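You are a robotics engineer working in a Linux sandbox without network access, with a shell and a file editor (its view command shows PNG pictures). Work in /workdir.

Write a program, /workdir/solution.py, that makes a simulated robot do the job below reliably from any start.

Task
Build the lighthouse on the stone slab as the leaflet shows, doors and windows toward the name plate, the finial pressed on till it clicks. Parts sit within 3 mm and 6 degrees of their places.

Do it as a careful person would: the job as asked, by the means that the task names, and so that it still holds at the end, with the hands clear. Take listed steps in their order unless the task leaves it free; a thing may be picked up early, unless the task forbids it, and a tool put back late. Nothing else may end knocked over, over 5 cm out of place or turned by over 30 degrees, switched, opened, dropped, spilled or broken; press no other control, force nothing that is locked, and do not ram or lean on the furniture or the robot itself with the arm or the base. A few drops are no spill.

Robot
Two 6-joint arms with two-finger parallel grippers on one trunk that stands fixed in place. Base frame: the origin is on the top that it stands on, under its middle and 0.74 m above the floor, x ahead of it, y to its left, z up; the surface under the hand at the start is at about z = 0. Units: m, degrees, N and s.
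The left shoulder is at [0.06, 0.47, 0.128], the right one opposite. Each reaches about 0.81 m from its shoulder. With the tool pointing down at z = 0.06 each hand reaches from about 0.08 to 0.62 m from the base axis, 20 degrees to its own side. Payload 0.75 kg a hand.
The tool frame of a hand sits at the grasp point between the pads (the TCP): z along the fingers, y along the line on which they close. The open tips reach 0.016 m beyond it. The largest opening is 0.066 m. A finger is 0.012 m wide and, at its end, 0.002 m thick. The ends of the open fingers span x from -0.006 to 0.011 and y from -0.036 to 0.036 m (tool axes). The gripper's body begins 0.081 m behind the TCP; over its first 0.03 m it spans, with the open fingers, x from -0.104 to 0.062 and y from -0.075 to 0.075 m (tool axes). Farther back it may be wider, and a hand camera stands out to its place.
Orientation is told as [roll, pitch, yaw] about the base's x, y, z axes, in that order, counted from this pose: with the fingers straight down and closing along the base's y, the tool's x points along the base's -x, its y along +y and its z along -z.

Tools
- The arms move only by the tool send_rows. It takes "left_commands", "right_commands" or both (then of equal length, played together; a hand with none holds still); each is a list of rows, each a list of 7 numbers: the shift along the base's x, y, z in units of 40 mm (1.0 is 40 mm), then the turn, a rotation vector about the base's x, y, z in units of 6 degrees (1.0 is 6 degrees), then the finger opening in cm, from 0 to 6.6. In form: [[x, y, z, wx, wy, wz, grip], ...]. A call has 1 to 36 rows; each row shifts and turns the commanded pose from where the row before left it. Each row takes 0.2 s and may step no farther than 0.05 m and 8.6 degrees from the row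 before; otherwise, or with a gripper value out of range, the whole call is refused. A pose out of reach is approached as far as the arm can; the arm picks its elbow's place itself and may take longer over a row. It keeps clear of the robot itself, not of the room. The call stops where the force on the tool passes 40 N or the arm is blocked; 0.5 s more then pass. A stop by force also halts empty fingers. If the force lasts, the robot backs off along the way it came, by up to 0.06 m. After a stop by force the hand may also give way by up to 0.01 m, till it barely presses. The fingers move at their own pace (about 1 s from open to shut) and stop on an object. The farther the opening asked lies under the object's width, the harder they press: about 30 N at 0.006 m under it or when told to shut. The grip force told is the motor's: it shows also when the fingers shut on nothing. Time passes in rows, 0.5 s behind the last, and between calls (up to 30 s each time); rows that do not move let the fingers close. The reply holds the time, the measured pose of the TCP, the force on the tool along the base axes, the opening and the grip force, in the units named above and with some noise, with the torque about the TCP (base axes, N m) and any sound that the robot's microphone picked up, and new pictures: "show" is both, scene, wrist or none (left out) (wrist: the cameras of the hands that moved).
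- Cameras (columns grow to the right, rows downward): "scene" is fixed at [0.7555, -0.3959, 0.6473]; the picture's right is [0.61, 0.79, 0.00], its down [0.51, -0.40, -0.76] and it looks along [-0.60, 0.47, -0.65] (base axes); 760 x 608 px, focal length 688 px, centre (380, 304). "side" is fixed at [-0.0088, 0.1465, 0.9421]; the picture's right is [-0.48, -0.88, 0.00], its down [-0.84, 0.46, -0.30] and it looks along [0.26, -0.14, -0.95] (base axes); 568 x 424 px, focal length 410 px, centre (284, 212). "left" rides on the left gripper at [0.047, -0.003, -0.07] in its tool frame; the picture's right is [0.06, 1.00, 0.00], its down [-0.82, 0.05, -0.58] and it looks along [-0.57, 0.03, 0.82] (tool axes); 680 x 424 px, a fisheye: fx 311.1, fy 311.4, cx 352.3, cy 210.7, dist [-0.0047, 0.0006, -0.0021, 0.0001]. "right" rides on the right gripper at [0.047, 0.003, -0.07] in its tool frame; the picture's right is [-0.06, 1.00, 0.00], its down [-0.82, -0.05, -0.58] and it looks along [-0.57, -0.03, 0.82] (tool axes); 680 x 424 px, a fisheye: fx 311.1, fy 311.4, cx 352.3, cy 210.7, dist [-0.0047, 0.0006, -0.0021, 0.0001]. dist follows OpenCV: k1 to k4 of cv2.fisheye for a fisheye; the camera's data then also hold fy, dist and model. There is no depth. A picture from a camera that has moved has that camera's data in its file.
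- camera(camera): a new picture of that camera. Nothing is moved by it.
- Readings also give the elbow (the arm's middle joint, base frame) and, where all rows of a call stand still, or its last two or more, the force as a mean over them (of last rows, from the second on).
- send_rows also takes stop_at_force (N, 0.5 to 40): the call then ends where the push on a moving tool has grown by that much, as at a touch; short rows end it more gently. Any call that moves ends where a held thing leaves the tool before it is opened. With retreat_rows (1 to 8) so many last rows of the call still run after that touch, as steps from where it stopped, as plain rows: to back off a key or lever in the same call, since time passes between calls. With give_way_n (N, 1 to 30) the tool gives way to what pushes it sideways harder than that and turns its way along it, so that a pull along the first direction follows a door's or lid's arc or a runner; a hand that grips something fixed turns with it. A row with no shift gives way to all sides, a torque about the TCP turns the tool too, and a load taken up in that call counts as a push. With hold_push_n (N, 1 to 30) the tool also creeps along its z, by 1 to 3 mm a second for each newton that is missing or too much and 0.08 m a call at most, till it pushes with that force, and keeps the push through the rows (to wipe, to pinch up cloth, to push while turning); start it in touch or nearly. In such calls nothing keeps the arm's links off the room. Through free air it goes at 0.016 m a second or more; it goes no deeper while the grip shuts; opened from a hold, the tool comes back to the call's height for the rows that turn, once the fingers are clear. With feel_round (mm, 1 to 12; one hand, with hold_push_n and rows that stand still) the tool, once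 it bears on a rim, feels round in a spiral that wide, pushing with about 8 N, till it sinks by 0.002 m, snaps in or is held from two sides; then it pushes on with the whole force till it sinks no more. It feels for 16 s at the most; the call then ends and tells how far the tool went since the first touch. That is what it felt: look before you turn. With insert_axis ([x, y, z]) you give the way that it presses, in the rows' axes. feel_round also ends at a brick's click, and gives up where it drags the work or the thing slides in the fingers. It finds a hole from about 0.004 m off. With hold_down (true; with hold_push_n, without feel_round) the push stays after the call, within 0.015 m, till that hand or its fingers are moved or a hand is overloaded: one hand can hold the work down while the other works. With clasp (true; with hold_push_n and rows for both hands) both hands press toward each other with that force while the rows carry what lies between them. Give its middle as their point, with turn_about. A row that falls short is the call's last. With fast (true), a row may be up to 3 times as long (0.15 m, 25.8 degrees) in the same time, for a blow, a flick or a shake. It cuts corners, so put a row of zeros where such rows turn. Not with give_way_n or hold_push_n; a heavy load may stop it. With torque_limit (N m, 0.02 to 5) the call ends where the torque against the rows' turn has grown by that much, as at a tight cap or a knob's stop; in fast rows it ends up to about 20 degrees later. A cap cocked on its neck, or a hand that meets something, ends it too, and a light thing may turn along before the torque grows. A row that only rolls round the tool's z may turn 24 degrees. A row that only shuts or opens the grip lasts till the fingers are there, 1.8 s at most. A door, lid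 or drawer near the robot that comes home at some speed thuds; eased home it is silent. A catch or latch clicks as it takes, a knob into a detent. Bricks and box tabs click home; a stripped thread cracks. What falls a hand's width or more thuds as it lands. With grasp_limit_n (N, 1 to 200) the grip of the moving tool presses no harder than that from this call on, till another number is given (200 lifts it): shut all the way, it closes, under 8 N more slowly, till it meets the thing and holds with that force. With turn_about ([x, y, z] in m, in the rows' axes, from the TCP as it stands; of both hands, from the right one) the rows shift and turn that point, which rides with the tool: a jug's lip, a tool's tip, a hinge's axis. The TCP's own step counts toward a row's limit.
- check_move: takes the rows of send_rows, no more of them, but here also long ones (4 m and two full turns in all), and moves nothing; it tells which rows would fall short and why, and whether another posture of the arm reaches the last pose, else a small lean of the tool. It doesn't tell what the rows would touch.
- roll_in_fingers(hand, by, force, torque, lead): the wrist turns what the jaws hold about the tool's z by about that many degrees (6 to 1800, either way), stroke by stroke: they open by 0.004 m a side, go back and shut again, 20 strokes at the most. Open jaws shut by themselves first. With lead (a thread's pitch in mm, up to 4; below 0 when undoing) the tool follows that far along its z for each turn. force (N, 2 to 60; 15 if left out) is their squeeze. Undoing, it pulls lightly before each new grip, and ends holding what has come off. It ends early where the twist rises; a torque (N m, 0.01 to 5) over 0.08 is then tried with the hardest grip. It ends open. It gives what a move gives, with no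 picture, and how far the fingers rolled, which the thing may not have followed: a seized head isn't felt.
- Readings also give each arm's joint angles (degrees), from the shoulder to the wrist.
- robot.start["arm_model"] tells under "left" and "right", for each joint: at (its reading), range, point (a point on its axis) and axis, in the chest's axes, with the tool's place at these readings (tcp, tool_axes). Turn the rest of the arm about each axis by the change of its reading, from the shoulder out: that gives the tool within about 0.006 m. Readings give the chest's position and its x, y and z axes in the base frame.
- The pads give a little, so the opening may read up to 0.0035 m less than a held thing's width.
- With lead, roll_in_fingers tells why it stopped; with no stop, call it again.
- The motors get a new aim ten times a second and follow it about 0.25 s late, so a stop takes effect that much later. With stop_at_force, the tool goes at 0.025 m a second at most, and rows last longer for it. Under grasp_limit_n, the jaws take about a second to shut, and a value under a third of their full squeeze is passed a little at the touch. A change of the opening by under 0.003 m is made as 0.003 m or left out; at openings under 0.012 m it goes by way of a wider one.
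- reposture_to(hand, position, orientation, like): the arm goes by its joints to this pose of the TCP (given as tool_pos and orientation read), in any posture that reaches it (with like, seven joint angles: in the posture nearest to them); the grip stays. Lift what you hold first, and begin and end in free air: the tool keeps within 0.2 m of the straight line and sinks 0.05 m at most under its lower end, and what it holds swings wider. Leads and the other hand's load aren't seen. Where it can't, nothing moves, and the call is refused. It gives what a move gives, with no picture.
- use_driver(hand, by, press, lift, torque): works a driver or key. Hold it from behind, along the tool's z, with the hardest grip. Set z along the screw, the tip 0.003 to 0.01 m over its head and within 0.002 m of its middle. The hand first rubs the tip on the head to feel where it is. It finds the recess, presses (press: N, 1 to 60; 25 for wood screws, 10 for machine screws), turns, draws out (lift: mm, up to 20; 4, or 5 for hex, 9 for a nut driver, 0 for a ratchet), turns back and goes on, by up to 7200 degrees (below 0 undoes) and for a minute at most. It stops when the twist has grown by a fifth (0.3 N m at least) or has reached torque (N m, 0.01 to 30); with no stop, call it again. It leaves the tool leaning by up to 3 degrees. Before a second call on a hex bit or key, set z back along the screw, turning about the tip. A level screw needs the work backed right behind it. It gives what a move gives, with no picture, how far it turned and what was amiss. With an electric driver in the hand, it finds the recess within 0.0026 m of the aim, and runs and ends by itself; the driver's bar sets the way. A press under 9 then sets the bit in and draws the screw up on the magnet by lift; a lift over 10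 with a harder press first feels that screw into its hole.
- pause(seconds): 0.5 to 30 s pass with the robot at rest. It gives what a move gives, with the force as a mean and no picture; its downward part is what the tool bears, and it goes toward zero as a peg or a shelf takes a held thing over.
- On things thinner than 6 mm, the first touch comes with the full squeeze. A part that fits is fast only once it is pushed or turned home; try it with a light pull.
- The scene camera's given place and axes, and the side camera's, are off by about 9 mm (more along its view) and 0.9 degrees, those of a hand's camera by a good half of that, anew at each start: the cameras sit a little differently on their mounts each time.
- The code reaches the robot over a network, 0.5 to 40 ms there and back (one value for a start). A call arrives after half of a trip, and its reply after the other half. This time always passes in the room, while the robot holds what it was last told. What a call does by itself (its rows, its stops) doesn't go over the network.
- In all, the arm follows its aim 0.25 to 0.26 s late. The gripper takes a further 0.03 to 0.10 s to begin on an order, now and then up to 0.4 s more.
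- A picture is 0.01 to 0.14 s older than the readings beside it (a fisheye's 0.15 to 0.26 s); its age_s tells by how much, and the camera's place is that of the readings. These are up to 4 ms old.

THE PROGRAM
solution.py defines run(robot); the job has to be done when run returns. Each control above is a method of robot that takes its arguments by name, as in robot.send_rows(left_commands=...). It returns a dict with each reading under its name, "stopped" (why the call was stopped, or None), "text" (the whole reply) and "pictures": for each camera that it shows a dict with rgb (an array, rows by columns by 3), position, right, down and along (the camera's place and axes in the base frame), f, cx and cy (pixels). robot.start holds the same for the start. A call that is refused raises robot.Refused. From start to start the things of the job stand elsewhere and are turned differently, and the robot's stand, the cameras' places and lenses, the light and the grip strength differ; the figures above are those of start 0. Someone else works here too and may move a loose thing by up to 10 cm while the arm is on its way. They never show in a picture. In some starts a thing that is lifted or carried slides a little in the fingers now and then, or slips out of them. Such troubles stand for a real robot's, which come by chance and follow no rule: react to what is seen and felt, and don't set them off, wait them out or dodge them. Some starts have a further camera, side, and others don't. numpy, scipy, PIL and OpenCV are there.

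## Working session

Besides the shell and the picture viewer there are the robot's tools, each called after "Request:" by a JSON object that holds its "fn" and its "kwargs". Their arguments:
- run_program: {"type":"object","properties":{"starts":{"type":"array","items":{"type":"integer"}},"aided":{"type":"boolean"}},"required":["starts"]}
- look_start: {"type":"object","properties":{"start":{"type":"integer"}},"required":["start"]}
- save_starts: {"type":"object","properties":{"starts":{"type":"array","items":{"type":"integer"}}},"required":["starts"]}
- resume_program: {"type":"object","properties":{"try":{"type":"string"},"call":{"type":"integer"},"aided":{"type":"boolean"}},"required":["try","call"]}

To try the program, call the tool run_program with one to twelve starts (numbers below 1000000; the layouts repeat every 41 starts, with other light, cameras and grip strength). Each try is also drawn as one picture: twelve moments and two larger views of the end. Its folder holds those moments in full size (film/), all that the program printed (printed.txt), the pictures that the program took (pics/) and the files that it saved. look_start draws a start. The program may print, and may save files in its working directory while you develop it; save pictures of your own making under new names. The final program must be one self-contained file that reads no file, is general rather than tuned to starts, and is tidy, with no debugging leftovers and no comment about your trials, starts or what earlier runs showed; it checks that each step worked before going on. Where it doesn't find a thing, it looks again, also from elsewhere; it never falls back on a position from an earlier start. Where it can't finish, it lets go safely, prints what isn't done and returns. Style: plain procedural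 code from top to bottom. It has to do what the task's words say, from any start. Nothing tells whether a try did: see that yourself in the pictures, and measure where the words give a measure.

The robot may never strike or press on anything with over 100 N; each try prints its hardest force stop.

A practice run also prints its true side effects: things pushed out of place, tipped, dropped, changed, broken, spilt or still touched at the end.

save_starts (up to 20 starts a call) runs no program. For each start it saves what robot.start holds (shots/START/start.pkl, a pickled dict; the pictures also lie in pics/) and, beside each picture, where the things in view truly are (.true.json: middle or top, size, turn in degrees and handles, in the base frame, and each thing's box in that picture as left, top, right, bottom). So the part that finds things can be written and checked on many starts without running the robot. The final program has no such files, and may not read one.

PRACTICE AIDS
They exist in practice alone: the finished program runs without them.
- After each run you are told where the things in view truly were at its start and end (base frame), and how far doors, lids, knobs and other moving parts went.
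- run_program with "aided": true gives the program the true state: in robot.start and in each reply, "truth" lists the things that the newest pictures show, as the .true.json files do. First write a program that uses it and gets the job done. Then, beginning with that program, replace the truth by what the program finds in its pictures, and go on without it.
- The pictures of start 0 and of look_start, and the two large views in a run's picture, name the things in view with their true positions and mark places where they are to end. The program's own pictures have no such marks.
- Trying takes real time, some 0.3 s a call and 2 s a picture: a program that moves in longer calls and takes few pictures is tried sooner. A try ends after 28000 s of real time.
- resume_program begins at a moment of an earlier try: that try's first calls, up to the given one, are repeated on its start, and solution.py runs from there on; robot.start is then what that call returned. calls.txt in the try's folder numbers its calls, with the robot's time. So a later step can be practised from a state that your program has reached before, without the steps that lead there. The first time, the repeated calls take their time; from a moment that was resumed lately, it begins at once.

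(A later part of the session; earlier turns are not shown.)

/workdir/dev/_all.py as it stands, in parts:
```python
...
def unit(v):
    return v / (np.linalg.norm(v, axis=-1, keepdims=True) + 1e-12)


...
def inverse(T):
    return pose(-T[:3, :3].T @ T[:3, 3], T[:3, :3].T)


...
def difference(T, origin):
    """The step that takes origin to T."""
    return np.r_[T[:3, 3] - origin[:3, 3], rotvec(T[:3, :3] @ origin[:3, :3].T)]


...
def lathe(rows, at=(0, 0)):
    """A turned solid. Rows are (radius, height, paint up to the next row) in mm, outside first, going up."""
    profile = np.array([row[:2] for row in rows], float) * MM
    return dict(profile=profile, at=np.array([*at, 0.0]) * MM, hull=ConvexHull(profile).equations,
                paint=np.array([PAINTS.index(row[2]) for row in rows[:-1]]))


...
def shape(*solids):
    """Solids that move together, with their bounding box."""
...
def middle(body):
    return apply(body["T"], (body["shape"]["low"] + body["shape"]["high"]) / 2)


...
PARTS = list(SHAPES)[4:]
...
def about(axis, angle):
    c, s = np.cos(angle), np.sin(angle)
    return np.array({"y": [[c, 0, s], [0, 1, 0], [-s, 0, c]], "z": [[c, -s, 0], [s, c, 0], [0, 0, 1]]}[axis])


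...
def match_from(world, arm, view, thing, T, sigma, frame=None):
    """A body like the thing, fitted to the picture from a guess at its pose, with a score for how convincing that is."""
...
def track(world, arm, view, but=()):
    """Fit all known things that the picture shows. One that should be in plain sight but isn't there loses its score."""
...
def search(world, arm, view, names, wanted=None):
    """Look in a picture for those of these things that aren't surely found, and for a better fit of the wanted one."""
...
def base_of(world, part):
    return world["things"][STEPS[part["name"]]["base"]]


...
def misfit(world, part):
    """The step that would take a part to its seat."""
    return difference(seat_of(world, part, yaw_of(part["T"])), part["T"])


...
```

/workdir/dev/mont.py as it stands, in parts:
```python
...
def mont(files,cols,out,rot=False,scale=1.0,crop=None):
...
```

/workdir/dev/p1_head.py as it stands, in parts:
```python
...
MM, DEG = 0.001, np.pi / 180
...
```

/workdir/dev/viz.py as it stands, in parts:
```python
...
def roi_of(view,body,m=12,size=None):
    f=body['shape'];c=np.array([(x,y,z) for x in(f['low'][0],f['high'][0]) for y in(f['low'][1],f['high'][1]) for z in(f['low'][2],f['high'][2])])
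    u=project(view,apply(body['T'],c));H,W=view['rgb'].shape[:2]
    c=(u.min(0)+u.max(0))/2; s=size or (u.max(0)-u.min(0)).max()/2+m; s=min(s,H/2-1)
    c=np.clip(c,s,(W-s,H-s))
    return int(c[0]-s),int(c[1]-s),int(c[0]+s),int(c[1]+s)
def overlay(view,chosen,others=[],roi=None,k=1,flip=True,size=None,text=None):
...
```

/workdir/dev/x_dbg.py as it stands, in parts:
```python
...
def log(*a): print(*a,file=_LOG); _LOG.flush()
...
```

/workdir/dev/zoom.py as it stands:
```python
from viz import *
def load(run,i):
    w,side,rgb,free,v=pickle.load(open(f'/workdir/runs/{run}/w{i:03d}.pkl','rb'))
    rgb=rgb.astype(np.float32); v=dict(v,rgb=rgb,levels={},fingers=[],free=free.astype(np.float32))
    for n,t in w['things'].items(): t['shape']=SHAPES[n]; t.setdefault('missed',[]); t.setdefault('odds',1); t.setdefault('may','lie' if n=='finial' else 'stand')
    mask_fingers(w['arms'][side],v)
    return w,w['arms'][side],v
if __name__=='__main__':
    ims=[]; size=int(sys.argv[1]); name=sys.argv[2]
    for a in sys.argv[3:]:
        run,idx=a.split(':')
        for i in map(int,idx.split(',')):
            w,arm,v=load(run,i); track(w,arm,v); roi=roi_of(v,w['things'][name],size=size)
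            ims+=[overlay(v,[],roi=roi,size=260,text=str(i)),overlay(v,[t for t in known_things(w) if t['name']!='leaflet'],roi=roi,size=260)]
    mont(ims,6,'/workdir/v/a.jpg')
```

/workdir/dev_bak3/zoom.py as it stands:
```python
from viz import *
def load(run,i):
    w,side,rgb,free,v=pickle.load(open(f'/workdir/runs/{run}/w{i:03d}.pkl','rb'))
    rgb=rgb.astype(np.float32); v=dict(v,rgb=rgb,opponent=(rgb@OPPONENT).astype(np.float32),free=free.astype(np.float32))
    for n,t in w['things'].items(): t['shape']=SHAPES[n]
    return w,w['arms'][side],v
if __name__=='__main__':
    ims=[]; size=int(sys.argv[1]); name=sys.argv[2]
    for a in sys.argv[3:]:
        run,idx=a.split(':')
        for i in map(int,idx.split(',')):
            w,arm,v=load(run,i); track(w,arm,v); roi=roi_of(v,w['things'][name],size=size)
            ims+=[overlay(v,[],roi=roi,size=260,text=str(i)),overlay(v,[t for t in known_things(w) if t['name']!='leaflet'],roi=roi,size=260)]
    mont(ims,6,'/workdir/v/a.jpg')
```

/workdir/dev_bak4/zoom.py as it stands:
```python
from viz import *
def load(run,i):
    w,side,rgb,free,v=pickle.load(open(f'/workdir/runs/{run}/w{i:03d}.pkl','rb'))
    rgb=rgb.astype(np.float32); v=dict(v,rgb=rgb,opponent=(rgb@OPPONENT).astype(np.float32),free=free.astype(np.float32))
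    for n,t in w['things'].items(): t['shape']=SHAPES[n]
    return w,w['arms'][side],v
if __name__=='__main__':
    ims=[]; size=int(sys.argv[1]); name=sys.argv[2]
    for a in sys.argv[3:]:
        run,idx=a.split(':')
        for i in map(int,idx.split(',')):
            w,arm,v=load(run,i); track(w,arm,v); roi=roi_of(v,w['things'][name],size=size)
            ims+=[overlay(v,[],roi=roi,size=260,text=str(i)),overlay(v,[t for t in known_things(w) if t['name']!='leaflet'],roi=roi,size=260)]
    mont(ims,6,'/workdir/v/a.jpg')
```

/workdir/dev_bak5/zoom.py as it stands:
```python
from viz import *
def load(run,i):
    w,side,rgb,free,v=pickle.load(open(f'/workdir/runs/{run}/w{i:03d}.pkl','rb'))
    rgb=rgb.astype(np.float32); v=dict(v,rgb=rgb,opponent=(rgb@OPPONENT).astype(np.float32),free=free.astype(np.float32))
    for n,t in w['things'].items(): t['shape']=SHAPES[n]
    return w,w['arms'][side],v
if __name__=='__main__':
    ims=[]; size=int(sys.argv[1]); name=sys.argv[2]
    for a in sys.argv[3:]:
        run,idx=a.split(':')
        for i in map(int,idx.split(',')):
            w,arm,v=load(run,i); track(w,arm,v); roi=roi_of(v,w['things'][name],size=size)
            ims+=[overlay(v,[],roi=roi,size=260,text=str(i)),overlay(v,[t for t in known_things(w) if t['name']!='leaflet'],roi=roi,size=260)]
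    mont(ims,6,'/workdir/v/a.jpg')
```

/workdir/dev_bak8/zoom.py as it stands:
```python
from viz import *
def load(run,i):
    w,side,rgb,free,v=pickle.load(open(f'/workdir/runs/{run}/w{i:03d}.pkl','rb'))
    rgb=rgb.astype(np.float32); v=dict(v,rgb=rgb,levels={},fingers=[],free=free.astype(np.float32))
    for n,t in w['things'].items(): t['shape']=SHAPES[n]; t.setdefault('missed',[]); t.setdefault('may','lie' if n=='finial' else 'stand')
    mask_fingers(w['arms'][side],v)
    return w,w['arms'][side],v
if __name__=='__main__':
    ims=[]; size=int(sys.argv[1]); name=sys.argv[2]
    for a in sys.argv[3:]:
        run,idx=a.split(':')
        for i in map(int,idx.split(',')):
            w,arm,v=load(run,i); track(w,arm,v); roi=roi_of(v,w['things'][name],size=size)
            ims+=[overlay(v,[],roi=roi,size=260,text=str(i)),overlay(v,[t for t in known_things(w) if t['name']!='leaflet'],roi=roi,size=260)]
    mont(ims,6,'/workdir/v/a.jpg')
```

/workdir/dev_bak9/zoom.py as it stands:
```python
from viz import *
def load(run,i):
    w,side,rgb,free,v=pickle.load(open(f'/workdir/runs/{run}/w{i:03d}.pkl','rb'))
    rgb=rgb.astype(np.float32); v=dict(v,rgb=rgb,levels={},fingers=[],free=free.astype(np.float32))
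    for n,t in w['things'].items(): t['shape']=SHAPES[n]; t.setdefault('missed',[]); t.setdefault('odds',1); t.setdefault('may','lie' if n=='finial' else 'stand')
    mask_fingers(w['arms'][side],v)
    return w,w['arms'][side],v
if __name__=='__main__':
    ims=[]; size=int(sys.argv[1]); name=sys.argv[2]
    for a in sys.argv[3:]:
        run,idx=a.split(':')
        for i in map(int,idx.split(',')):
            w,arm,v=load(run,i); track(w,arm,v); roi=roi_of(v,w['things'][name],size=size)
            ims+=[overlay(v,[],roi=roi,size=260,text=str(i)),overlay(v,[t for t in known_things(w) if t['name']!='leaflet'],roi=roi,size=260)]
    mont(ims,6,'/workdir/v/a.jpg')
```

View /workdir/v/a.jpg

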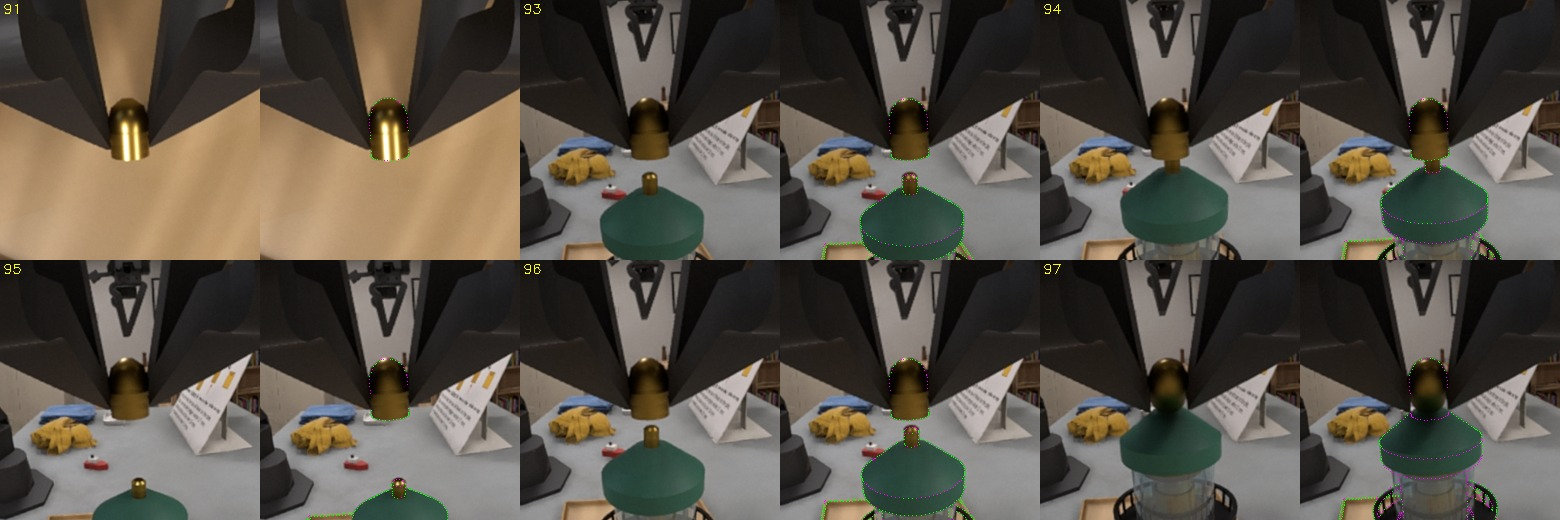

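```bash
cd /workdir && cat > dev/t_att.py <<'E'
import glob,re,collections,sys
rows=[]
for f in sorted(glob.glob('/workdir/runs/0*/log.txt')):
    if int(f.split('/')[-2][:3])<int(sys.argv[1]): continue
    cur=None
    for l in open(f):
        m=re.match(r'PLAN (.*) (left|right) \S+ pick (\S+) place (\S+)',l)
        if m: cur=dict(run=f.split('/')[-2],part=m[1],pick=int(m[3]),place=int(m[4]),rel=[],detour='detour' in l,drop=False); continue
        if cur is None: continue
        if 'DROPPED' in l: cur['drop']=True
        m=re.search(r'V(\d+) .* (\S+)/\d+ base .*REL\[(.*?)\]',l)
        if m: cur['rel'].append((int(m[1]),float(m[2]),[float(x) for x in m[3].split()]))
        if 'fit_in' in l: cur['ok']='True' in l; rows.append(cur); cur=None
st=collections.defaultdict(lambda:[0,0])
for r in rows:
    if r['drop']: continue
    low=[x for x in r['rel'] if -5<x[2][2]<10]
    r['low']=low
    st[r['part']][0]+=1; st[r['part']][1]+=len(low)>1
    if r['part']=='finial' and r['pick']!=r['place'] and abs(r['pick']-r['place'])>10 or len(low)>1 or (low and max(map(abs,low[-1][2][3:5]))>3.5): print(r['run'],r['part'],r['pick'],r['place'],r['ok'],[(v,s,x[:5]) for v,s,x in low])
print(dict(st))
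E
python3 dev/t_att.py 24 | cut -c1-250
```

```text
024_start11 finial -35 52 True [(106, 0.44, [1.0, 1.0, 0.5, 1.2, -1.1])]
024_start3 lamp 30 30 True [(69, 0.43, [0.8, 0.4, 9.2, 0.2, -0.4]), (72, 0.35, [0.3, 0.3, 0.6, -0.4, 1.4])]
024_start4 cottage 30 30 True [(11, 0.62, [-0.4, 0.4, 9.8, 0.0, 0.1]), (14, 0.58, [-0.3, 0.3, 0.3, 1.3, -0.6])]
024_start4 finial -35 54 False []
024_start6 cottage 30 30 True [(10, 0.43, [0.4, 0.1, 4.1, -0.1, 0.4]), (13, 0.42, [0.5, -0.4, 1.0, 1.1, 0.6])]
024_start6 finial -35 50 True [(99, 0.44, [-0.3, 1.7, 0.2, 2.4, -0.2])]
024_start8 finial -45 42 True [(92, 0.37, [1.0, -0.4, 5.9, 1.8, -2.0]), (95, 0.35, [4.2, 1.8, 0.5, 5.9, -8.3])]
024_start9 roof 30 30 True [(18, 0.5, [-0.9, 1.3, 7.6, 0.0, 0.2]), (21, 0.53, [-0.9, -0.2, 2.9, 1.3, -0.1])]
024_start9 finial 30 30 True [(96, 0.31, [-0.9, -0.8, 5.2, 1.4, -0.0]), (99, 0.33, [-0.0, 0.3, -0.2, -0.3, -0.3])]
027_start1013 lantern 40 40 True [(87, 0.37, [0.1, -0.4, 6.7, 0.3, -0.1]), (90, 0.37, [-0.3, 0.4, 0.5, 0.4, -0.3])]
027_start1013 finial -30 58 True [(104, 0.43, [0.3, 1.4, 0.4, 3.5, 0.1])]
027_start2014 life ring 20 20 True [(25, 0.51, [0.0, -0.6, 7.7, -5.1, 0.1])]
027_start4 roof 30 30 True [(19, 0.45, [0.7, 1.9, 5.2, 7.5, -1.1]), (22, 0.48, [-0.3, -0.4, 2.1, 2.0, -0.8])]
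027_start4 finial -30 60 True [(99, 0.32, [1.4, 1.3, 0.7, 3.1, -3.8])]
027_start5019 door drum 30 30 True [(49, 0.64, [-0.2, -0.3, -0.1, 0.0, 0.0]), (50, 0.6, [-0.2, -0.3, -0.1, 0.0, 0.0]), (54, 0.57, [-0.6, -0.5, -0.3, 0.1, 0.0])]
027_start5019 finial -25 64 True [(111, 0.38, [0.1, 2.9, 1.2, 11.8, 1.0])]
028_start1013 cottage 30 30 True [(9, 0.57, [0.2, 1.2, 1.5, -4.2, 0.1])]
028_start1013 roof 30 30 True [(17, 0.53, [-0.3, 0.0, 4.7, 0.3, -0.3]), (20, 0.57, [0.5, 1.0, 1.0, 0.4, -0.0])]
028_start1013 door drum 30 30 True [(38, 0.51, [-0.1, 1.0, -0.1, 0.0, -0.1]), (39, 0.45, [-0.1, 0.9, -0.2, 0.0, -0.1]), (43, 0.46, [0.2, 0.8, 1.0, 1.8, -1.0])]
028_start1013 door drum 30 30 True [(45, 0.6, [-0.1, 0.8, -0.1, -0.0, -0.1]), (46, 0.49, [-0.1, 0.8, -0.1, -0.0, -0.1]), (50, 0.52, [0.4, -0.6, 0.2, 0.3, -0.1])]
028_start1013 finial -30 57 True [(108, 0.43, [0.1, 1.3, 0.4, 3.1, -0.1])]
028_start12 door drum 30 30 True [(44, 0.55, [0.6, 1.0, 4.8, -3.1, 5.4]), (47, 0.51, [-0.7, 0.8, 0.3, 1.2, 0.2])]
028_start12 finial -35 51 True [(107, 0.44, [0.3, -1.2, 5.7, -1.8, -0.3]), (110, 0.35, [-0.2, -2.0, 0.0, -0.9, -0.1])]
030_start8031 finial -40 49 True [(138, 0.42, [4.5, 1.0, 1.9, 2.7, -16.6])]
030_start9015 door drum 30 30 True [(75, 0.64, [-0.2, 0.4, -0.1, 0.0, 0.0]), (76, 0.57, [-0.2, 0.5, -0.2, 0.0, 0.0]), (80, 0.54, [-0.2, -0.3, -0.2, -0.0, 0.1])]
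030_start9015 window drum 30 30 True [(145, 0.54, [-0.3, -0.0, -0.2, 0.1, 0.1]), (146, 0.47, [-0.2, -0.1, -0.3, 0.1, 0.1]), (150, 0.55, [-0.1, 0.0, -0.1, -0.2, -0.2])]
031_start11329 life ring 30 30 True [(30, 0.57, [0.0, -0.3, 1.0, -4.8, -1.4])]
031_start11329 door drum 30 30 True [(62, 0.56, [-0.0, -0.4, -0.3, -0.0, -0.0]), (63, 0.47, [-0.0, -0.4, -0.4, -0.0, 0.0]), (67, 0.48, [0.4, 0.5, 0.3, -0.2, 0.0])]
031_start11329 finial 40 -49 True [(178, 0.4, [1.0, 0.6, 0.6, 4.6, -3.7])]
032_start11205 finial 40 -47 False []
032_start11412 door drum 30 30 True [(36, 0.59, [-0.5, 0.1, -0.2, -0.0, 0.1]), (37, 0.54, [-0.5, 0.2, -0.2, -0.0, 0.1]), (41, 0.53, [-0.1, -0.2, -0.1, 0.2, 0.0])]
032_start11412 door drum 30 30 True [(44, 0.57, [-0.2, -0.7, -0.1, -0.0, 0.0]), (45, 0.49, [-0.0, -0.6, -0.1, -0.0, 0.1]), (49, 0.54, [0.1, 0.3, -0.1, -0.2, 0.6])]
032_start11412 finial -40 51 True [(107, 0.43, [1.3, 0.9, 0.5, 2.4, -3.2])]
032_start11536 finial -35 52 True [(87, 0.44, [-0.3, 1.3, 5.5, 2.2, -0.0]), (90, 0.42, [0.1, 1.5, 0.1, 2.2, -0.4])]
032_start12033 door drum 30 30 True [(36, 0.57, [-0.7, 0.5, -0.1, 0.0, 0.0]), (37, 0.51, [-0.5, 0.5, -0.2, 0.0, 0.0]), (41, 0.5, [0.1, -0.3, -0.0, -0.5, -0.3])]
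032_start12033 finial -40 48 True [(99, 0.38, [-0.4, 0.2, 6.5, -1.8, 0.7]), (102, 0.37, [-0.1, -0.5, 6.4, -2.1, 0.7]), (105, 0.36, [-1.2, -1.0, 0.1, -0.9, 1.0])]
032_start12116 finial -35 51 True [(88, 0.48, [1.4, 1.3, 0.5, 2.2, -2.9])]
034_start11205 dome 40 40 True [(107, 0.38, [-0.3, 0.1, 9.3, -0.2, 0.1]), (110, 0.42, [-0.3, -0.7, 0.3, 0.6, 0.0])]
034_start11205 finial 40 -47 True [(117, 0.34, [0.5, -0.0, 0.6, -0.0, -0.8])]
034_start11619 cottage 30 30 True [(9, 0.59, [0.4, 0.4, 4.1, 0.4, -0.3]), (12, 0.59, [0.3, 0.3, 0.3, 0.5, -0.8])]
034_start11619 window drum 30 30 True [(53, 0.57, [-0.2, -0.5, 3.9, 2.6, 6.8])]
034_start11619 window drum 30 30 True [(56, 0.57, [-0.0, -0.2, -0.2, -0.1, -0.0]), (57, 0.55, [-0.0, -0.2, -0.3, -0.1, -0.1]), (61, 0.54, [0.2, 0.2, -0.3, -0.3, -0.4])]
034_start11619 finial 40 40 True [(103, 0.4, [-0.2, -0.1, 5.8, 1.3, 0.1]), (106, 0.38, [0.0, 2.0, -0.5, -0.8, 0.2])]
034_start12323 finial -40 47 True [(90, 0.43, [0.6, 0.1, 0.3, 0.9, -2.2])]
034_start12530 finial 20 -69 True [(92, 0.36, [-1.8, 6.4, 1.7, 27.5, 8.0])]
034_start12613 roof 30 30 True [(16, 0.52, [2.6, 0.4, 5.7, -0.5, -13.9]), (21, 0.63, [0.5, 0.9, 1.0, 0.3, -0.6])]
034_start12613 gallery 40 40 True [(64, 0.45, [0.0, 0.2, 8.6, 0.6, -0.3]), (67, 0.48, [0.2, 0.4, 0.1, -0.1, 0.2])]
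034_start12613 finial -35 52 True [(95, 0.36, [0.8, 0.1, 5.6, 1.5, -1.3]), (98, 0.42, [0.9, 1.0, 0.5, 1.1, -1.7])]
034_start12737 door drum 30 30 True [(32, 0.61, [-0.0, -0.4, -0.2, -0.0, -0.0]), (33, 0.52, [0.0, -0.3, -0.3, -0.0, -0.0]), (37, 0.53, [-0.1, -0.2, 0.1, -0.7, 0.9])]
034_start12737 door drum 30 30 True [(40, 0.62, [0.5, 0.1, -0.3, 0.0, -0.0]), (41, 0.56, [0.5, 0.1, -0.3, 0.0, -0.0]), (45, 0.57, [-0.0, -0.1, 0.3, 0.8, -0.3])]
034_start12737 finial 40 40 True [(103, 0.4, [-0.1, 0.8, 4.9, 2.8, -0.1]), (106, 0.4, [0.3, 1.5, -0.2, 0.3, 0.0])]
034_start12820 finial 30 30 True [(107, 0.33, [0.6, -0.5, 5.2, 1.4, 0.3]), (110, 0.3, [-1.0, 8.6, 1.2, 37.2, 4.3])]
034_start12820 finial 35 -55 True [(124, 0.35, [0.7, -0.6, 0.6, 1.0, -0.3])]
035_start11205 finial 40 -47 False []
035_start11205 finial 40 40 True [(108, 0.27, [-0.0, -0.0, 5.3, -1.7, -0.4]), (111, 0.22, [-0.2, 0.3, 5.6, -1.1, -0.7]), (114, 0.24, [0.5, -1.7, -0.1, -1.4, -0.8])]
035_start11619 window drum 30 30 True [(53, 0.55, [-0.4, -0.4, -0.3, -0.1, 0.1]), (54, 0.54, [-0.4, -0.3, -0.5, -0.1, 0.1]), (58, 0.57, [-0.8, -0.1, 1.6, 0.5, 0.2])]
035_start13027 cottage 30 30 True [(9, 0.51, [0.5, -0.1, 6.8, -0.2, -0.5]), (12, 0.47, [0.0, -0.5, 4.6, 1.1, 0.5]), (15, 0.49, [1.4, 0.6, 9.1, 1.2, -0.2]), (18, 0.5, [0.2, -0.6, 0.5, 1.2, -0.5])]
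035_start13027 finial -30 58 True [(97, 0.45, [2.0, 1.2, 1.1, 7.6, -8.4])]
035_start13110 finial 40 40 True [(90, 0.43, [-0.2, -0.1, 5.0, 1.1, -0.4]), (93, 0.42, [0.8, 0.9, -0.1, -0.5, -0.1])]
035_start13234 door drum 20 20 True [(32, 0.57, [0.3, -0.0, 2.2, 1.3, 4.9])]
035_start13234 finial -45 41 True [(90, 0.38, [0.6, 0.3, 0.5, 0.4, -0.3])]
036_start12903 roof 20 20 True [(19, 0.59, [-0.6, 0.3, 7.7, -0.6, 2.2]), (22, 0.59, [-0.1, 0.8, 7.0, 0.6, -0.2]), (25, 0.62, [-0.1, 0.3, 2.3, 1.5, -0.2])]
036_start12903 finial -5 40 True [(149, 0.3, [-1.5, -1.9, 1.5, 24.3, -26.4])]
036_start13814 finial 25 -65 True [(113, 0.32, [0.4, -0.6, 0.2, 0.0, -0.4])]
036_start14021 life ring 20 20 True [(32, 0.47, [0.1, -0.4, 3.1, -3.7, 0.1])]
036_start14021 finial 40 40 True [(123, 0.4, [0.0, 0.5, 5.0, 2.6, -0.9]), (126, 0.4, [0.3, 0.6, -0.1, 0.0, 0.1])]
037_start10418 finial -40 49 True [(100, 0.39, [0.9, -0.3, 5.7, 0.6, -1.3]), (103, 0.46, [1.2, 0.4, 0.3, 0.6, -1.3])]
037_start10708 finial -30 57 True [(100, 0.3, [-1.0, -1.3, 0.2, -1.0, -0.5])]
037_start11909 finial 40 -50 False []
037_start11909 finial -30 58 True [(103, 0.37, [-0.1, 0.7, 0.5, 2.4, -0.1])]
037_start13607 lamp 40 40 True [(70, 0.39, [1.0, -0.5, 9.4, -0.8, 0.0]), (73, 0.32, [0.7, 1.0, 0.0, 0.4, 0.6])]
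037_start13607 finial -35 51 True [(94, 0.48, [-0.7, 0.9, 5.8, 0.5, 0.2]), (97, 0.21, [-0.2, -2.4, 0.6, 18.0, 0.7])]
037_start13938 cottage 30 30 True [(13, 0.5, [-0.1, -0.5, 4.9, -0.4, 1.7]), (16, 0.51, [0.3, 0.0, 4.0, 1.1, -0.0]), (19, 0.49, [0.6, -0.4, -0.0, 0.7, -0.1])]
037_start13938 finial -30 57 True [(106, 0.46, [-0.6, 1.9, 0.4, 3.2, 1.5])]
{'cottage': [51, 5], 'roof': [51, 5], 'life ring': [49, 0], 'door drum': [58, 11], 'wide red drum': [48, 0], 'window drum': [57, 3], 'narrow red drum': [48, 0], 'gallery': [48, 1], 'lamp': [48, 2], 'lantern': [48, 1], 'dome': [49, 1], 'finial': [51, 
```

```bash
cd /workdir/dev && export OMP_NUM_THREADS=1 && cat > t_pin.py <<'E'
from zoom import *
import glob,re
np.set_printoptions(precision=1,suppress=True,linewidth=220)
def cases(first,name='finial'):
    for f in sorted(glob.glob('/workdir/runs/0*/log.txt')):
        run=f.split('/')[-2]
        if int(run[:3])<first: continue
        cur=None
        for l in open(f):
            m=re.match(r'PLAN (.*) (left|right) \S+ pick (\S+) place (\S+)',l)
            if m: cur=dict(run=run,part=m[1],pick=int(m[3]),place=int(m[4]),views=[],held=False,drop=False); continue
            if cur is None: continue
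            if 'DROPPED' in l: cur['drop']=True
            if 'close_on' in l and 'True' in l: cur['held']=True
            m=re.match(r'  V(\d+) ',l)
            if m and cur['held']:
                t=re.search(r'tilt(\d+)',l); cur['views'].append((int(m[1]),t and int(t[1])))
            if 'fit_in' in l:
                if cur['part']==name and 'True' in l and not cur['drop']: yield cur
                cur=None
def ahead(arm): return about('z',np.arctan2(-arm['T'][0,1],arm['T'][1,1]))
if __name__=='__main__':
  for c in cases(int(sys.argv[1])):
    out=[]
    for k,(i,tilt) in enumerate(c['views']):
        try: w,arm,v=load(c['run'],i)
        except FileNotFoundError: break
        p=w['things']['finial']; g=inverse(arm['T'])@p['T']
        if k==0: g0=g
        e=-misfit(w,p); A=ahead(arm)
        if e[2]<9*MM and k>1:
            d=difference(p['T'],arm['T']@g0); b=base_of(w,p)['T']
            track(w,arm,v); e2=-misfit(w,p)
            out.append(f"V{i} z{e2[2]*1e3:.1f} pre{(e[:3]@A)[:2]*1e3} post{(e2[:3]@A)[:2]*1e3} pitch{(e2[3:]@A)[1]/DEG:.1f} true{tilt} vis{(d[:3]@A)[0]*1e3:.1f},{(d[3:]@A)[1]/DEG:.1f}d dome{((base_of(w,p)['T']-b)[:3,3]@A)[0]*1e3:.1f}")
    print(c['run'],arm['side'][0],c['pick'],c['place'],' | '.join(out))
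E
python3 t_pin.py 28
```

```text
Traceback (most recent call last):
  File "/workdir/dev/t_pin.py", line 35, in <module>
    print(c['run'],arm['side'][0],c['pick'],c['place'],' | '.join(out))
                   ^^^
NameError: name 'arm' is not defined
```

```bash
cd /workdir/dev && export OMP_NUM_THREADS=1 && sed -i "s/^    print(c\['run'\]/    if out: print(c['run']/" t_pin.py && python3 t_pin.py 28 | sed 's/_start/:/'
```

```text
030:8031 l -40 49 V138 z1.6 pre[0.6 0.9] post[-1.2  0.3] pitch-1.1 true27 vis0.5,-1.5d dome2.2
031:11329 r 40 -49 V178 z0.6 pre[-0.4 -0.2] post[-1.1  0.2] pitch5.8 true10 vis-1.1,-3.7d dome-0.1
032:11205 l 40 40 V107 z-0.3 pre[ 0.1 -0.7] post[ 1.1 -0.1] pitch-0.3 true1 vis1.0,-0.9d dome-1.1
032:11412 r -40 51 V107 z0.5 pre[ 1.2 -0. ] post[ 1.6 -0.3] pitch-4.0 true1 vis1.7,-3.2d dome-0.2
032:11536 r -35 52 V87 z5.5 pre[0.  0.3] post[1.3 0.3] pitch-2.2 true1 vis1.3,-0.9d dome-0.7 | V90 z0.1 pre[ 0.6 -0.2] post[ 1.5 -0.1] pitch-2.2 true1 vis1.9,-2.2d dome-0.9
032:12033 l -40 48 V99 z6.5 pre[ 0.2 -0.1] post[ 0.2 -0.4] pitch-1.7 true2 vis1.8,-2.5d dome0.2 | V102 z6.4 pre[0.6 0.2] post[0.4 0.3] pitch-1.9 true1 vis2.0,-3.1d dome0.4 | V105 z0.1 pre[1.2 0.1] post[ 1.6 -0.1] pitch-1.3 true3 vis2.1,-5.1d dome-0.9
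032:12116 r -35 51 V88 z0.5 pre[ 1.2 -0.3] post[ 1.9 -0.1] pitch-3.6 true2 vis0.6,-0.3d dome-0.5
034:11205 l 40 -47 V117 z0.6 pre[ 0.5 -0.6] post[-0.  -0.5] pitch0.1 true3 vis0.4,-2.3d dome0.4
034:11619 r 40 40 V103 z5.8 pre[-1.   0.5] post[-0.1  0.2] pitch-1.3 true0 vis1.3,-0.3d dome-0.5 | V106 z-0.5 pre[0.9 0.1] post[ 2. -0.] pitch0.8 true1 vis2.1,-0.8d dome-0.8
034:12323 r -40 47 V90 z0.3 pre[-0.  -0.7] post[ 0.6 -0.2] pitch-2.3 true0 vis1.2,-1.8d dome-0.7
034:12406 r 40 40 V94 z0.1 pre[-0.4 -0.2] post[ 0.2 -0.1] pitch-0.4 true1 vis2.0,-1.2d dome-1.0
034:12530 r 20 -69 V92 z-1.0 pre[-0.1  0.2] post[-0.9  0.4] pitch0.1 true1 vis-0.3,2.0d dome0.3
034:12613 r -35 52 V95 z5.6 pre[-0.  -0.9] post[ 0.6 -0.6] pitch-2.0 true0 vis0.8,-1.8d dome-0.3 | V98 z0.5 pre[1.1 0.1] post[1.3 0.1] pitch-1.9 true2 vis1.0,-3.6d dome-0.1
034:12737 r 40 40 V103 z4.9 pre[0.  0.3] post[0.8 0.1] pitch-2.8 true1 vis1.5,-0.4d dome-0.7 | V106 z-0.1 pre[ 2.  -0.8] post[ 1.5 -0.4] pitch-0.3 true2 vis1.5,-2.0d dome0.0
034:12820 r 30 30 V107 z5.1 pre[-0.7  0.2] post[-0.5 -0.6] pitch-1.4 true4 vis3.0,2.4d dome-0.3 | V110 z-1.2 pre[-0.7  0.3] post[-2.4 -0.1] pitch-0.7 true38 vis3.2,1.7d dome1.9
034:12820 r 35 -55 V124 z0.6 pre[-0.2  0.6] post[-0.3  0.9] pitch0.7 true3 vis-0.1,0.8d dome0.2
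035:11205 l 40 40 V108 z5.4 pre[-1.9 -1.1] post[ 0. -0.] pitch-1.8 true0 vis1.3,0.2d dome-1.4 | V111 z5.6 pre[-0.9 -0.9] post[-0.4 -0.1] pitch-1.1 true1 vis1.2,0.4d dome-1.1 | V114 z-0.1 pre[1.7 0.2] post[1.8 0.1] pitch-1.6 true1 vis0.8,0.1d dome0.0
035:11619 r 40 40 V100 z-0.1 pre[0.6 0.4] post[1.  0.1] pitch-1.0 true1 vis1.5,-0.6d dome-0.6
035:13027 r -30 58 V97 z1.1 pre[-0.1 -1.1] post[ 1.3 -0.5] pitch-7.3 true4 vis0.8,-2.8d dome-0.5
035:13110 r 40 40 V90 z5.0 pre[-1.9  0.7] post[-0.2  0.2] pitch-1.1 true0 vis1.1,0.3d dome-1.5 | V93 z-0.1 pre[ 1.5 -0.8] post[ 1.  -0.6] pitch0.5 true1 vis1.2,-0.1d dome0.2
035:13234 r -45 41 V90 z0.5 pre[ 0.  -0.4] post[ 0.6 -0.4] pitch-0.5 true3 vis0.8,-1.7d dome-0.8
035:13317 r 40 40 V92 z0.1 pre[0.8 0.8] post[0.9 0.5] pitch-0.2 true1 vis1.2,-0.6d dome-0.2
036:12903 r -5 40 V149 z-1.1 pre[-1.5  0.1] post[-8.3 -0.1] pitch-0.3 true53 vis3.2,20.3d dome5.8
036:13731 r 50 50 V120 z0.3 pre[ 0.5 -0.6] post[ 1.6 -0.5] pitch-2.4 true1 vis1.0,-1.0d dome-0.8
036:13814 r 25 -65 V113 z0.1 pre[ 0.7 -0. ] post[0.7 0.3] pitch-0.2 true1 vis-0.2,0.9d dome0.4
036:14021 r 40 40 V123 z5.0 pre[-0.1  0.1] post[0.5 0.1] pitch-2.8 true2 vis1.4,-0.5d dome-0.3 | V126 z-0.1 pre[ 0.9 -0.3] post[ 0.7 -0.1] pitch-0.0 true1 vis1.9,-2.2d dome-0.3
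037:10418 r -40 49 V100 z5.8 pre[ 0.2 -0.9] post[ 0.8 -0.6] pitch-1.4 trueNone vis1.2,-1.3d dome-0.4 | V103 z0.3 pre[0.6 0. ] post[1.2 0.1] pitch-1.4 trueNone vis1.3,-1.9d dome-0.4
037:10708 l -30 57 V100 z0.2 pre[ 0.9 -0.4] post[ 1.6 -0.2] pitch-0.7 trueNone vis0.3,-0.9d dome-0.8
037:11909 r -30 58 V103 z0.5 pre[0.3 0.5] post[0.8 0.2] pitch-2.5 trueNone vis1.0,-0.6d dome-0.6
037:13524 r 40 40 V91 z0.3 pre[1.2 0.9] post[1.1 0.5] pitch-1.1 trueNone vis1.0,0.5d dome-0.3
037:13607 r -35 51 V94 z5.8 pre[-0.5  1.5] post[0.9 0.7] pitch-0.4 trueNone vis1.2,0.4d dome-1.1 | V97 z-0.2 pre[-1.   0.3] post[-5.6 -0.1] pitch-0.7 trueNone vis1.8,-0.0d dome4.2
037:13938 r -30 57 V106 z0.4 pre[ 0.5 -0.5] post[2.  0.1] pitch-3.5 trueNone vis1.1,-1.1d dome-0.6
```

```bash
cd /workdir/dev && export OMP_NUM_THREADS=1 && cat > t_pin2.py <<'E'
from t_pin import *
for name in sys.argv[2:] or PARTS:
  rows=[]
  for c in cases(int(sys.argv[1]),name):
    if c['place']<10 or (name!='finial' and c['pick']!=c['place']): continue
    try:
        w,arm,v=load(c['run'],c['views'][0][0]); g0=inverse(arm['T'])@w['things'][name]['T']
        w,arm,v=load(c['run'],c['views'][-1][0])
    except FileNotFoundError: continue
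    p=w['things'][name]; A=ahead(arm); e=-misfit(w,p); d=difference(p['T'],arm['T']@g0); b=base_of(w,p)['T']
    track(w,arm,v); e2=-misfit(w,p)
    rows.append(np.r_[(e[:3]@A)[:2]*1e3,(e2[:3]@A)*1e3,(e2[3:]@A)[:2]/DEG,(d[:3]@A)*1e3,(d[3:]@A)[1]/DEG,((base_of(w,p)['T']-b)[:3,3]@A)[0]*1e3])
  rows=np.array(rows); m=np.median(rows,0); s=1.48*np.median(np.abs(rows-m),0)
  f=lambda m:f"pre{m[:2]} post{m[2:5]} rollpitch{m[5:7]} vis{m[7:10]} {m[10]:.1f}d base{m[11]:.1f}"
  print(f"{name:16s}{len(rows)}",f(m),'\n      sd          ',f(s),flush=True)
E
python3 t_pin2.py 32
```

```text
cottage         30 pre[ 0.5 -0.1] post[ 0.5 -0.1  0.2] rollpitch[-0.  -0.1] vis[0.3 0.  0. ] -0.1d base-0.1 
      sd           pre[0.4 0.4] post[0.5 0.4 0.4] rollpitch[0.4 0.2] vis[0.3 0.1 0.3] 0.2d base0.2
roof            30 pre[1.1 0. ] post[0.9 0.1 1. ] rollpitch[ 0.  -0.3] vis[0.5 0.1 0. ] -1.3d base0.2 
      sd           pre[0.5 0.7] post[0.6 0.6 0.3] rollpitch[0.3 1. ] vis[0.6 0.1 0.5] 1.3d base0.5
life ring       28 pre[0.4 0. ] post[0.2 0.1 0.6] rollpitch[ 0.2 -0.4] vis[0.3 0.  0. ] -1.0d base-0.1 
      sd           pre[0.4 0.3] post[0.3 0.3 1.8] rollpitch[0.4 0.9] vis[0.5 0.1 0.6] 1.0d base0.1
door drum       34 pre[0.1 0.2] post[ 0.2  0.2 -0. ] rollpitch[0.  0.1] vis[-0.2 -0.  -0. ] 0.2d base-0.0 
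      sd           pre[0.5 0.5] post[0.2 0.6 0.2] rollpitch[0.5 0.5] vis[0.4 0.3 0.3] 0.2d base0.1
wide red drum   27 pre[0.2 0. ] post[ 0.1  0.  -0.2] rollpitch[-0.1  0. ] vis[-0.1  0.   0.3] 0.1d base-0.1 
      sd           pre[0.5 0.6] post[0.3 0.6 0.2] rollpitch[0.3 0.2] vis[0.3 0.1 0.2] 0.2d base0.2
window drum     30 pre[ 0.3 -0.2] post[ 0.2 -0.2 -0.2] rollpitch[-0.1  0.3] vis[-0.1  0.1  0. ] 0.3d base0.0 
      sd           pre[0.5 0.6] post[0.4 0.5 0.2] rollpitch[0.3 0.6] vis[0.3 0.3 0.2] 0.2d base0.2
narrow red drum 29 pre[ 0. -0.] post[-0.  -0.1 -0.2] rollpitch[-0.   0.1] vis[-0.3 -0.   0.2] 0.1d base-0.1 
      sd           pre[0.6 0.6] post[0.3 0.3 0.3] rollpitch[0.2 0.4] vis[0.4 0.1 0.3] 0.2d base0.2
gallery         28 pre[ 0.  -0.1] post[-0.  -0.1 -0. ] rollpitch[0.1 0. ] vis[-0.4  0.1  0.2] -0.0d base-0.1 
      sd           pre[0.7 0.6] post[0.5 0.5 0.2] rollpitch[0.2 0.2] vis[0.4 0.1 0.2] 0.2d base0.2
lamp            27 pre[-0.3 -0.1] post[ 0.   0.  -0.3] rollpitch[0.1 1.2] vis[ 0.4  0.  -0.5] 1.4d base-0.6 
      sd           pre[0.3 0.5] post[0.6 0.3 0.3] rollpitch[0.3 0.7] vis[0.4 0.2 0.4] 0.6d base0.3
lantern         28 pre[-0. -0.] post[-0.1 -0.   0.4] rollpitch[-0.1  0. ] vis[-0.1  0.1  0.1] -0.4d base-0.2 
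      sd           pre[0.3 0.5] post[0.3 0.3 0.2] rollpitch[0.2 0.3] vis[0.3 0.1 0.2] 0.3d base0.2
dome            29 pre[0.1 0.1] post[0.1 0.  0.1] rollpitch[-0.2 -0. ] vis[0.2 0.  0.1] -0.5d base-0.2 
      sd           pre[0.5 0.3] post[0.5 0.3 0.2] rollpitch[0.2 0.4] vis[0.4 0.1 0.3] 0.3d base0.2
finial          26 pre[ 0.6 -0.1] post[ 1.2 -0.1  0.1] rollpitch[-0.  -1.1] vis[ 1.2 -0.  -0.5] -1.0d base-0.5 
      sd           pre[0.8 0.5] post[0.6 0.2 0.4] rollpitch[0.4 1.2] vis[0.6 0.2 0.5] 1.3d base0.4
```

```bash
cd /workdir && python3 - <<'E'
import json,glob
f=sorted(glob.glob('shots/*/pics/*scene*.true.json'))[0]
d=json.load(open(f))
for t in (d if isinstance(d,list) else d.get('things',d)): print({k:v for k,v in t.items() if k in('name','size','centre')})
E
cd dev && export OMP_NUM_THREADS=1 && cat > t_pin3.py <<'E'
from t_pin import *
def fin(s=1,r=7,h=21,paint='mirror'): return shape(lathe([(x*r/7*s, z*h/21*s, paint) for x, z in ((0, 0), (7, 0), (7, 14.7), (4.9, 19.4), (2.3, 21), (0, 21))]))
V={'now':fin(),'r6.9':fin(r=6.9),'r6.8':fin(r=6.8),'h20.6':fin(h=20.6),'s.985':fin(.985)}
res={k:[] for k in V}
for c in cases(32):
    if c['place']<10: continue
    w,arm,v=load(c['run'],c['views'][0][0]); g0=inverse(arm['T'])@w['things']['finial']['T']
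    for i,_ in c['views'][1:3]:
        w,arm,v=load(c['run'],i); p=w['things']['finial']; A=ahead(arm)
        for k,f in V.items():
            m=match_from(w,arm,v,dict(p,shape=f),p['T'],[3*MM]*3+[1*DEG]*3)
            d=difference(m['T'],arm['T']@g0); ray=unit(middle(p)-v['T'][:3,3])
            dm=middle(m)-middle(dict(p,T=arm['T']@g0))
            res[k].append(np.r_[(d[:3]@A)*1e3,(d[3:]@A)[1]/DEG,dm@ray*1e3,m['support']*100,c['pick']>0])
for k,r in res.items():
    r=np.array(r)
    for s in (0,1): x=r[r[:,-1]==s]; m=np.median(x,0); print(k,len(x),m,1.48*np.median(np.abs(x-m),0))
E
python3 t_pin3.py
```

```text
{'name': 'stone slab', 'centre': [0.347, 0.07, 0.023], 'size': [0.18, 0.12, 0.046]}
{'name': 'door drum', 'centre': [0.351, 0.348, 0.027], 'size': [0.058, 0.058, 0.044]}
{'name': 'wide red drum', 'centre': [0.249, 0.25, 0.027], 'size': [0.054, 0.054, 0.044]}
{'name': 'window drum', 'centre': [0.246, 0.344, 0.027], 'size': [0.05, 0.05, 0.044]}
{'name': 'narrow red drum', 'centre': [0.354, 0.253, 0.027], 'size': [0.046, 0.046, 0.044]}
{'name': 'black gallery', 'centre': [0.38, -0.119, 0.017], 'size': [0.056, 0.056, 0.023]}
{'name': 'yellow lamp', 'centre': [0.338, -0.202, 0.019], 'size': [0.018, 0.018, 0.027]}
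{'name': 'clear lantern', 'centre': [0.39, -0.236, 0.023], 'size': [0.035, 0.035, 0.036]}
{'name': 'green dome', 'centre': [0.313, -0.121, 0.022], 'size': [0.042, 0.042, 0.034]}
{'name': 'white cottage', 'centre': [0.251, -0.135, 0.021], 'size': [0.056, 0.04, 0.032]}
{'name': 'red roof', 'centre': [0.257, -0.23, 0.021], 'size': [0.06, 0.046, 0.031]}
{'name': 'orange life ring', 'centre': [0.326, -0.24, 0.01], 'size': [0.029, 0.029, 0.01]}
{'name': 'brass finial', 'centre': [0.32, -0.052, 0.007], 'size': [0.015, 0.015, 0.021]}
{'name': 'lantern tray', 'centre': [0.322, -0.181, 0.008], 'size': [0.21, 0.225, 0.016]}
{'name': 'tower tray', 'centre': [0.303, 0.296, 0.008], 'size': [0.21, 0.225, 0.016]}
{'name': 'lighthouse leaflet', 'centre': [0.607, 0.051, 0.133], 'size': [0.42, 0.193, 0.265]}
now 28 [ 1.2 -0.1 -0.4 -0.9  1.1 43.6  0. ] [0.6 0.2 0.5 0.8 0.7 6.6 0. ]
now 24 [ 1.5 -0.  -0.8 -0.3  1.6 41.9  1. ] [0.5 0.1 0.3 0.5 0.5 2.7 0. ]
r6.9 28 [ 0.8 -0.1 -0.2 -0.8  0.7 42.8  0. ] [0.6 0.2 0.4 0.7 0.6 4.6 0. ]
r6.9 24 [ 1.  -0.  -0.6 -0.2  1.1 41.2  1. ] [0.5 0.1 0.3 0.4 0.5 2.1 0. ]
r6.8 28 [ 0.6 -0.  -0.1 -0.7  0.4 42.3  0. ] [0.5 0.2 0.3 0.8 0.5 4.1 0. ]
r6.8 24 [ 0.6 -0.  -0.4 -0.2  0.7 40.7  1. ] [0.5 0.1 0.3 0.4 0.4 2.  0. ]
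h20.6 28 [ 0.4 -0.1  0.  -1.1  0.2 41.4  0. ] [0.7 0.2 0.6 0.7 0.7 5.5 0. ]
h20.6 24 [ 0.7  0.1 -0.2 -0.3  0.8 40.5  1. ] [0.4 0.1 0.3 0.5 0.6 2.  0. ]
s.985 28 [ 0.1 -0.1  0.1 -0.9 -0.1 42.4  0. ] [0.5 0.2 0.5 0.8 0.5 4.7 0. ]
s.985 24 [ 0.3  0.  -0.1 -0.3  0.4 40.9  1. ] [0.5 0.1 0.3 0.5 0.5 3.3 0. ]
```

```bash
cd /workdir/dev && export OMP_NUM_THREADS=1 && cat > /tmp/z.py <<'E'
import sys; sys.path.insert(0,'/workdir/dev')
from t_pin import *
ims=[]
for run,i in (('037_start13607',95),('037_start13607',90),('037_start13524',90),('037_start13524',92)):
    w,arm,v=load(run,i); track(w,arm,v); t=w['things']['finial']; roi=roi_of(v,t,size=50)
    ims+=[overlay(v,[],roi=roi,size=380,text=str(i)),overlay(v,[t],roi=roi,size=380)]
mont(ims,4,'/workdir/v/a.jpg')
E
python3 /tmp/z.py
```

```text
(no output)
```

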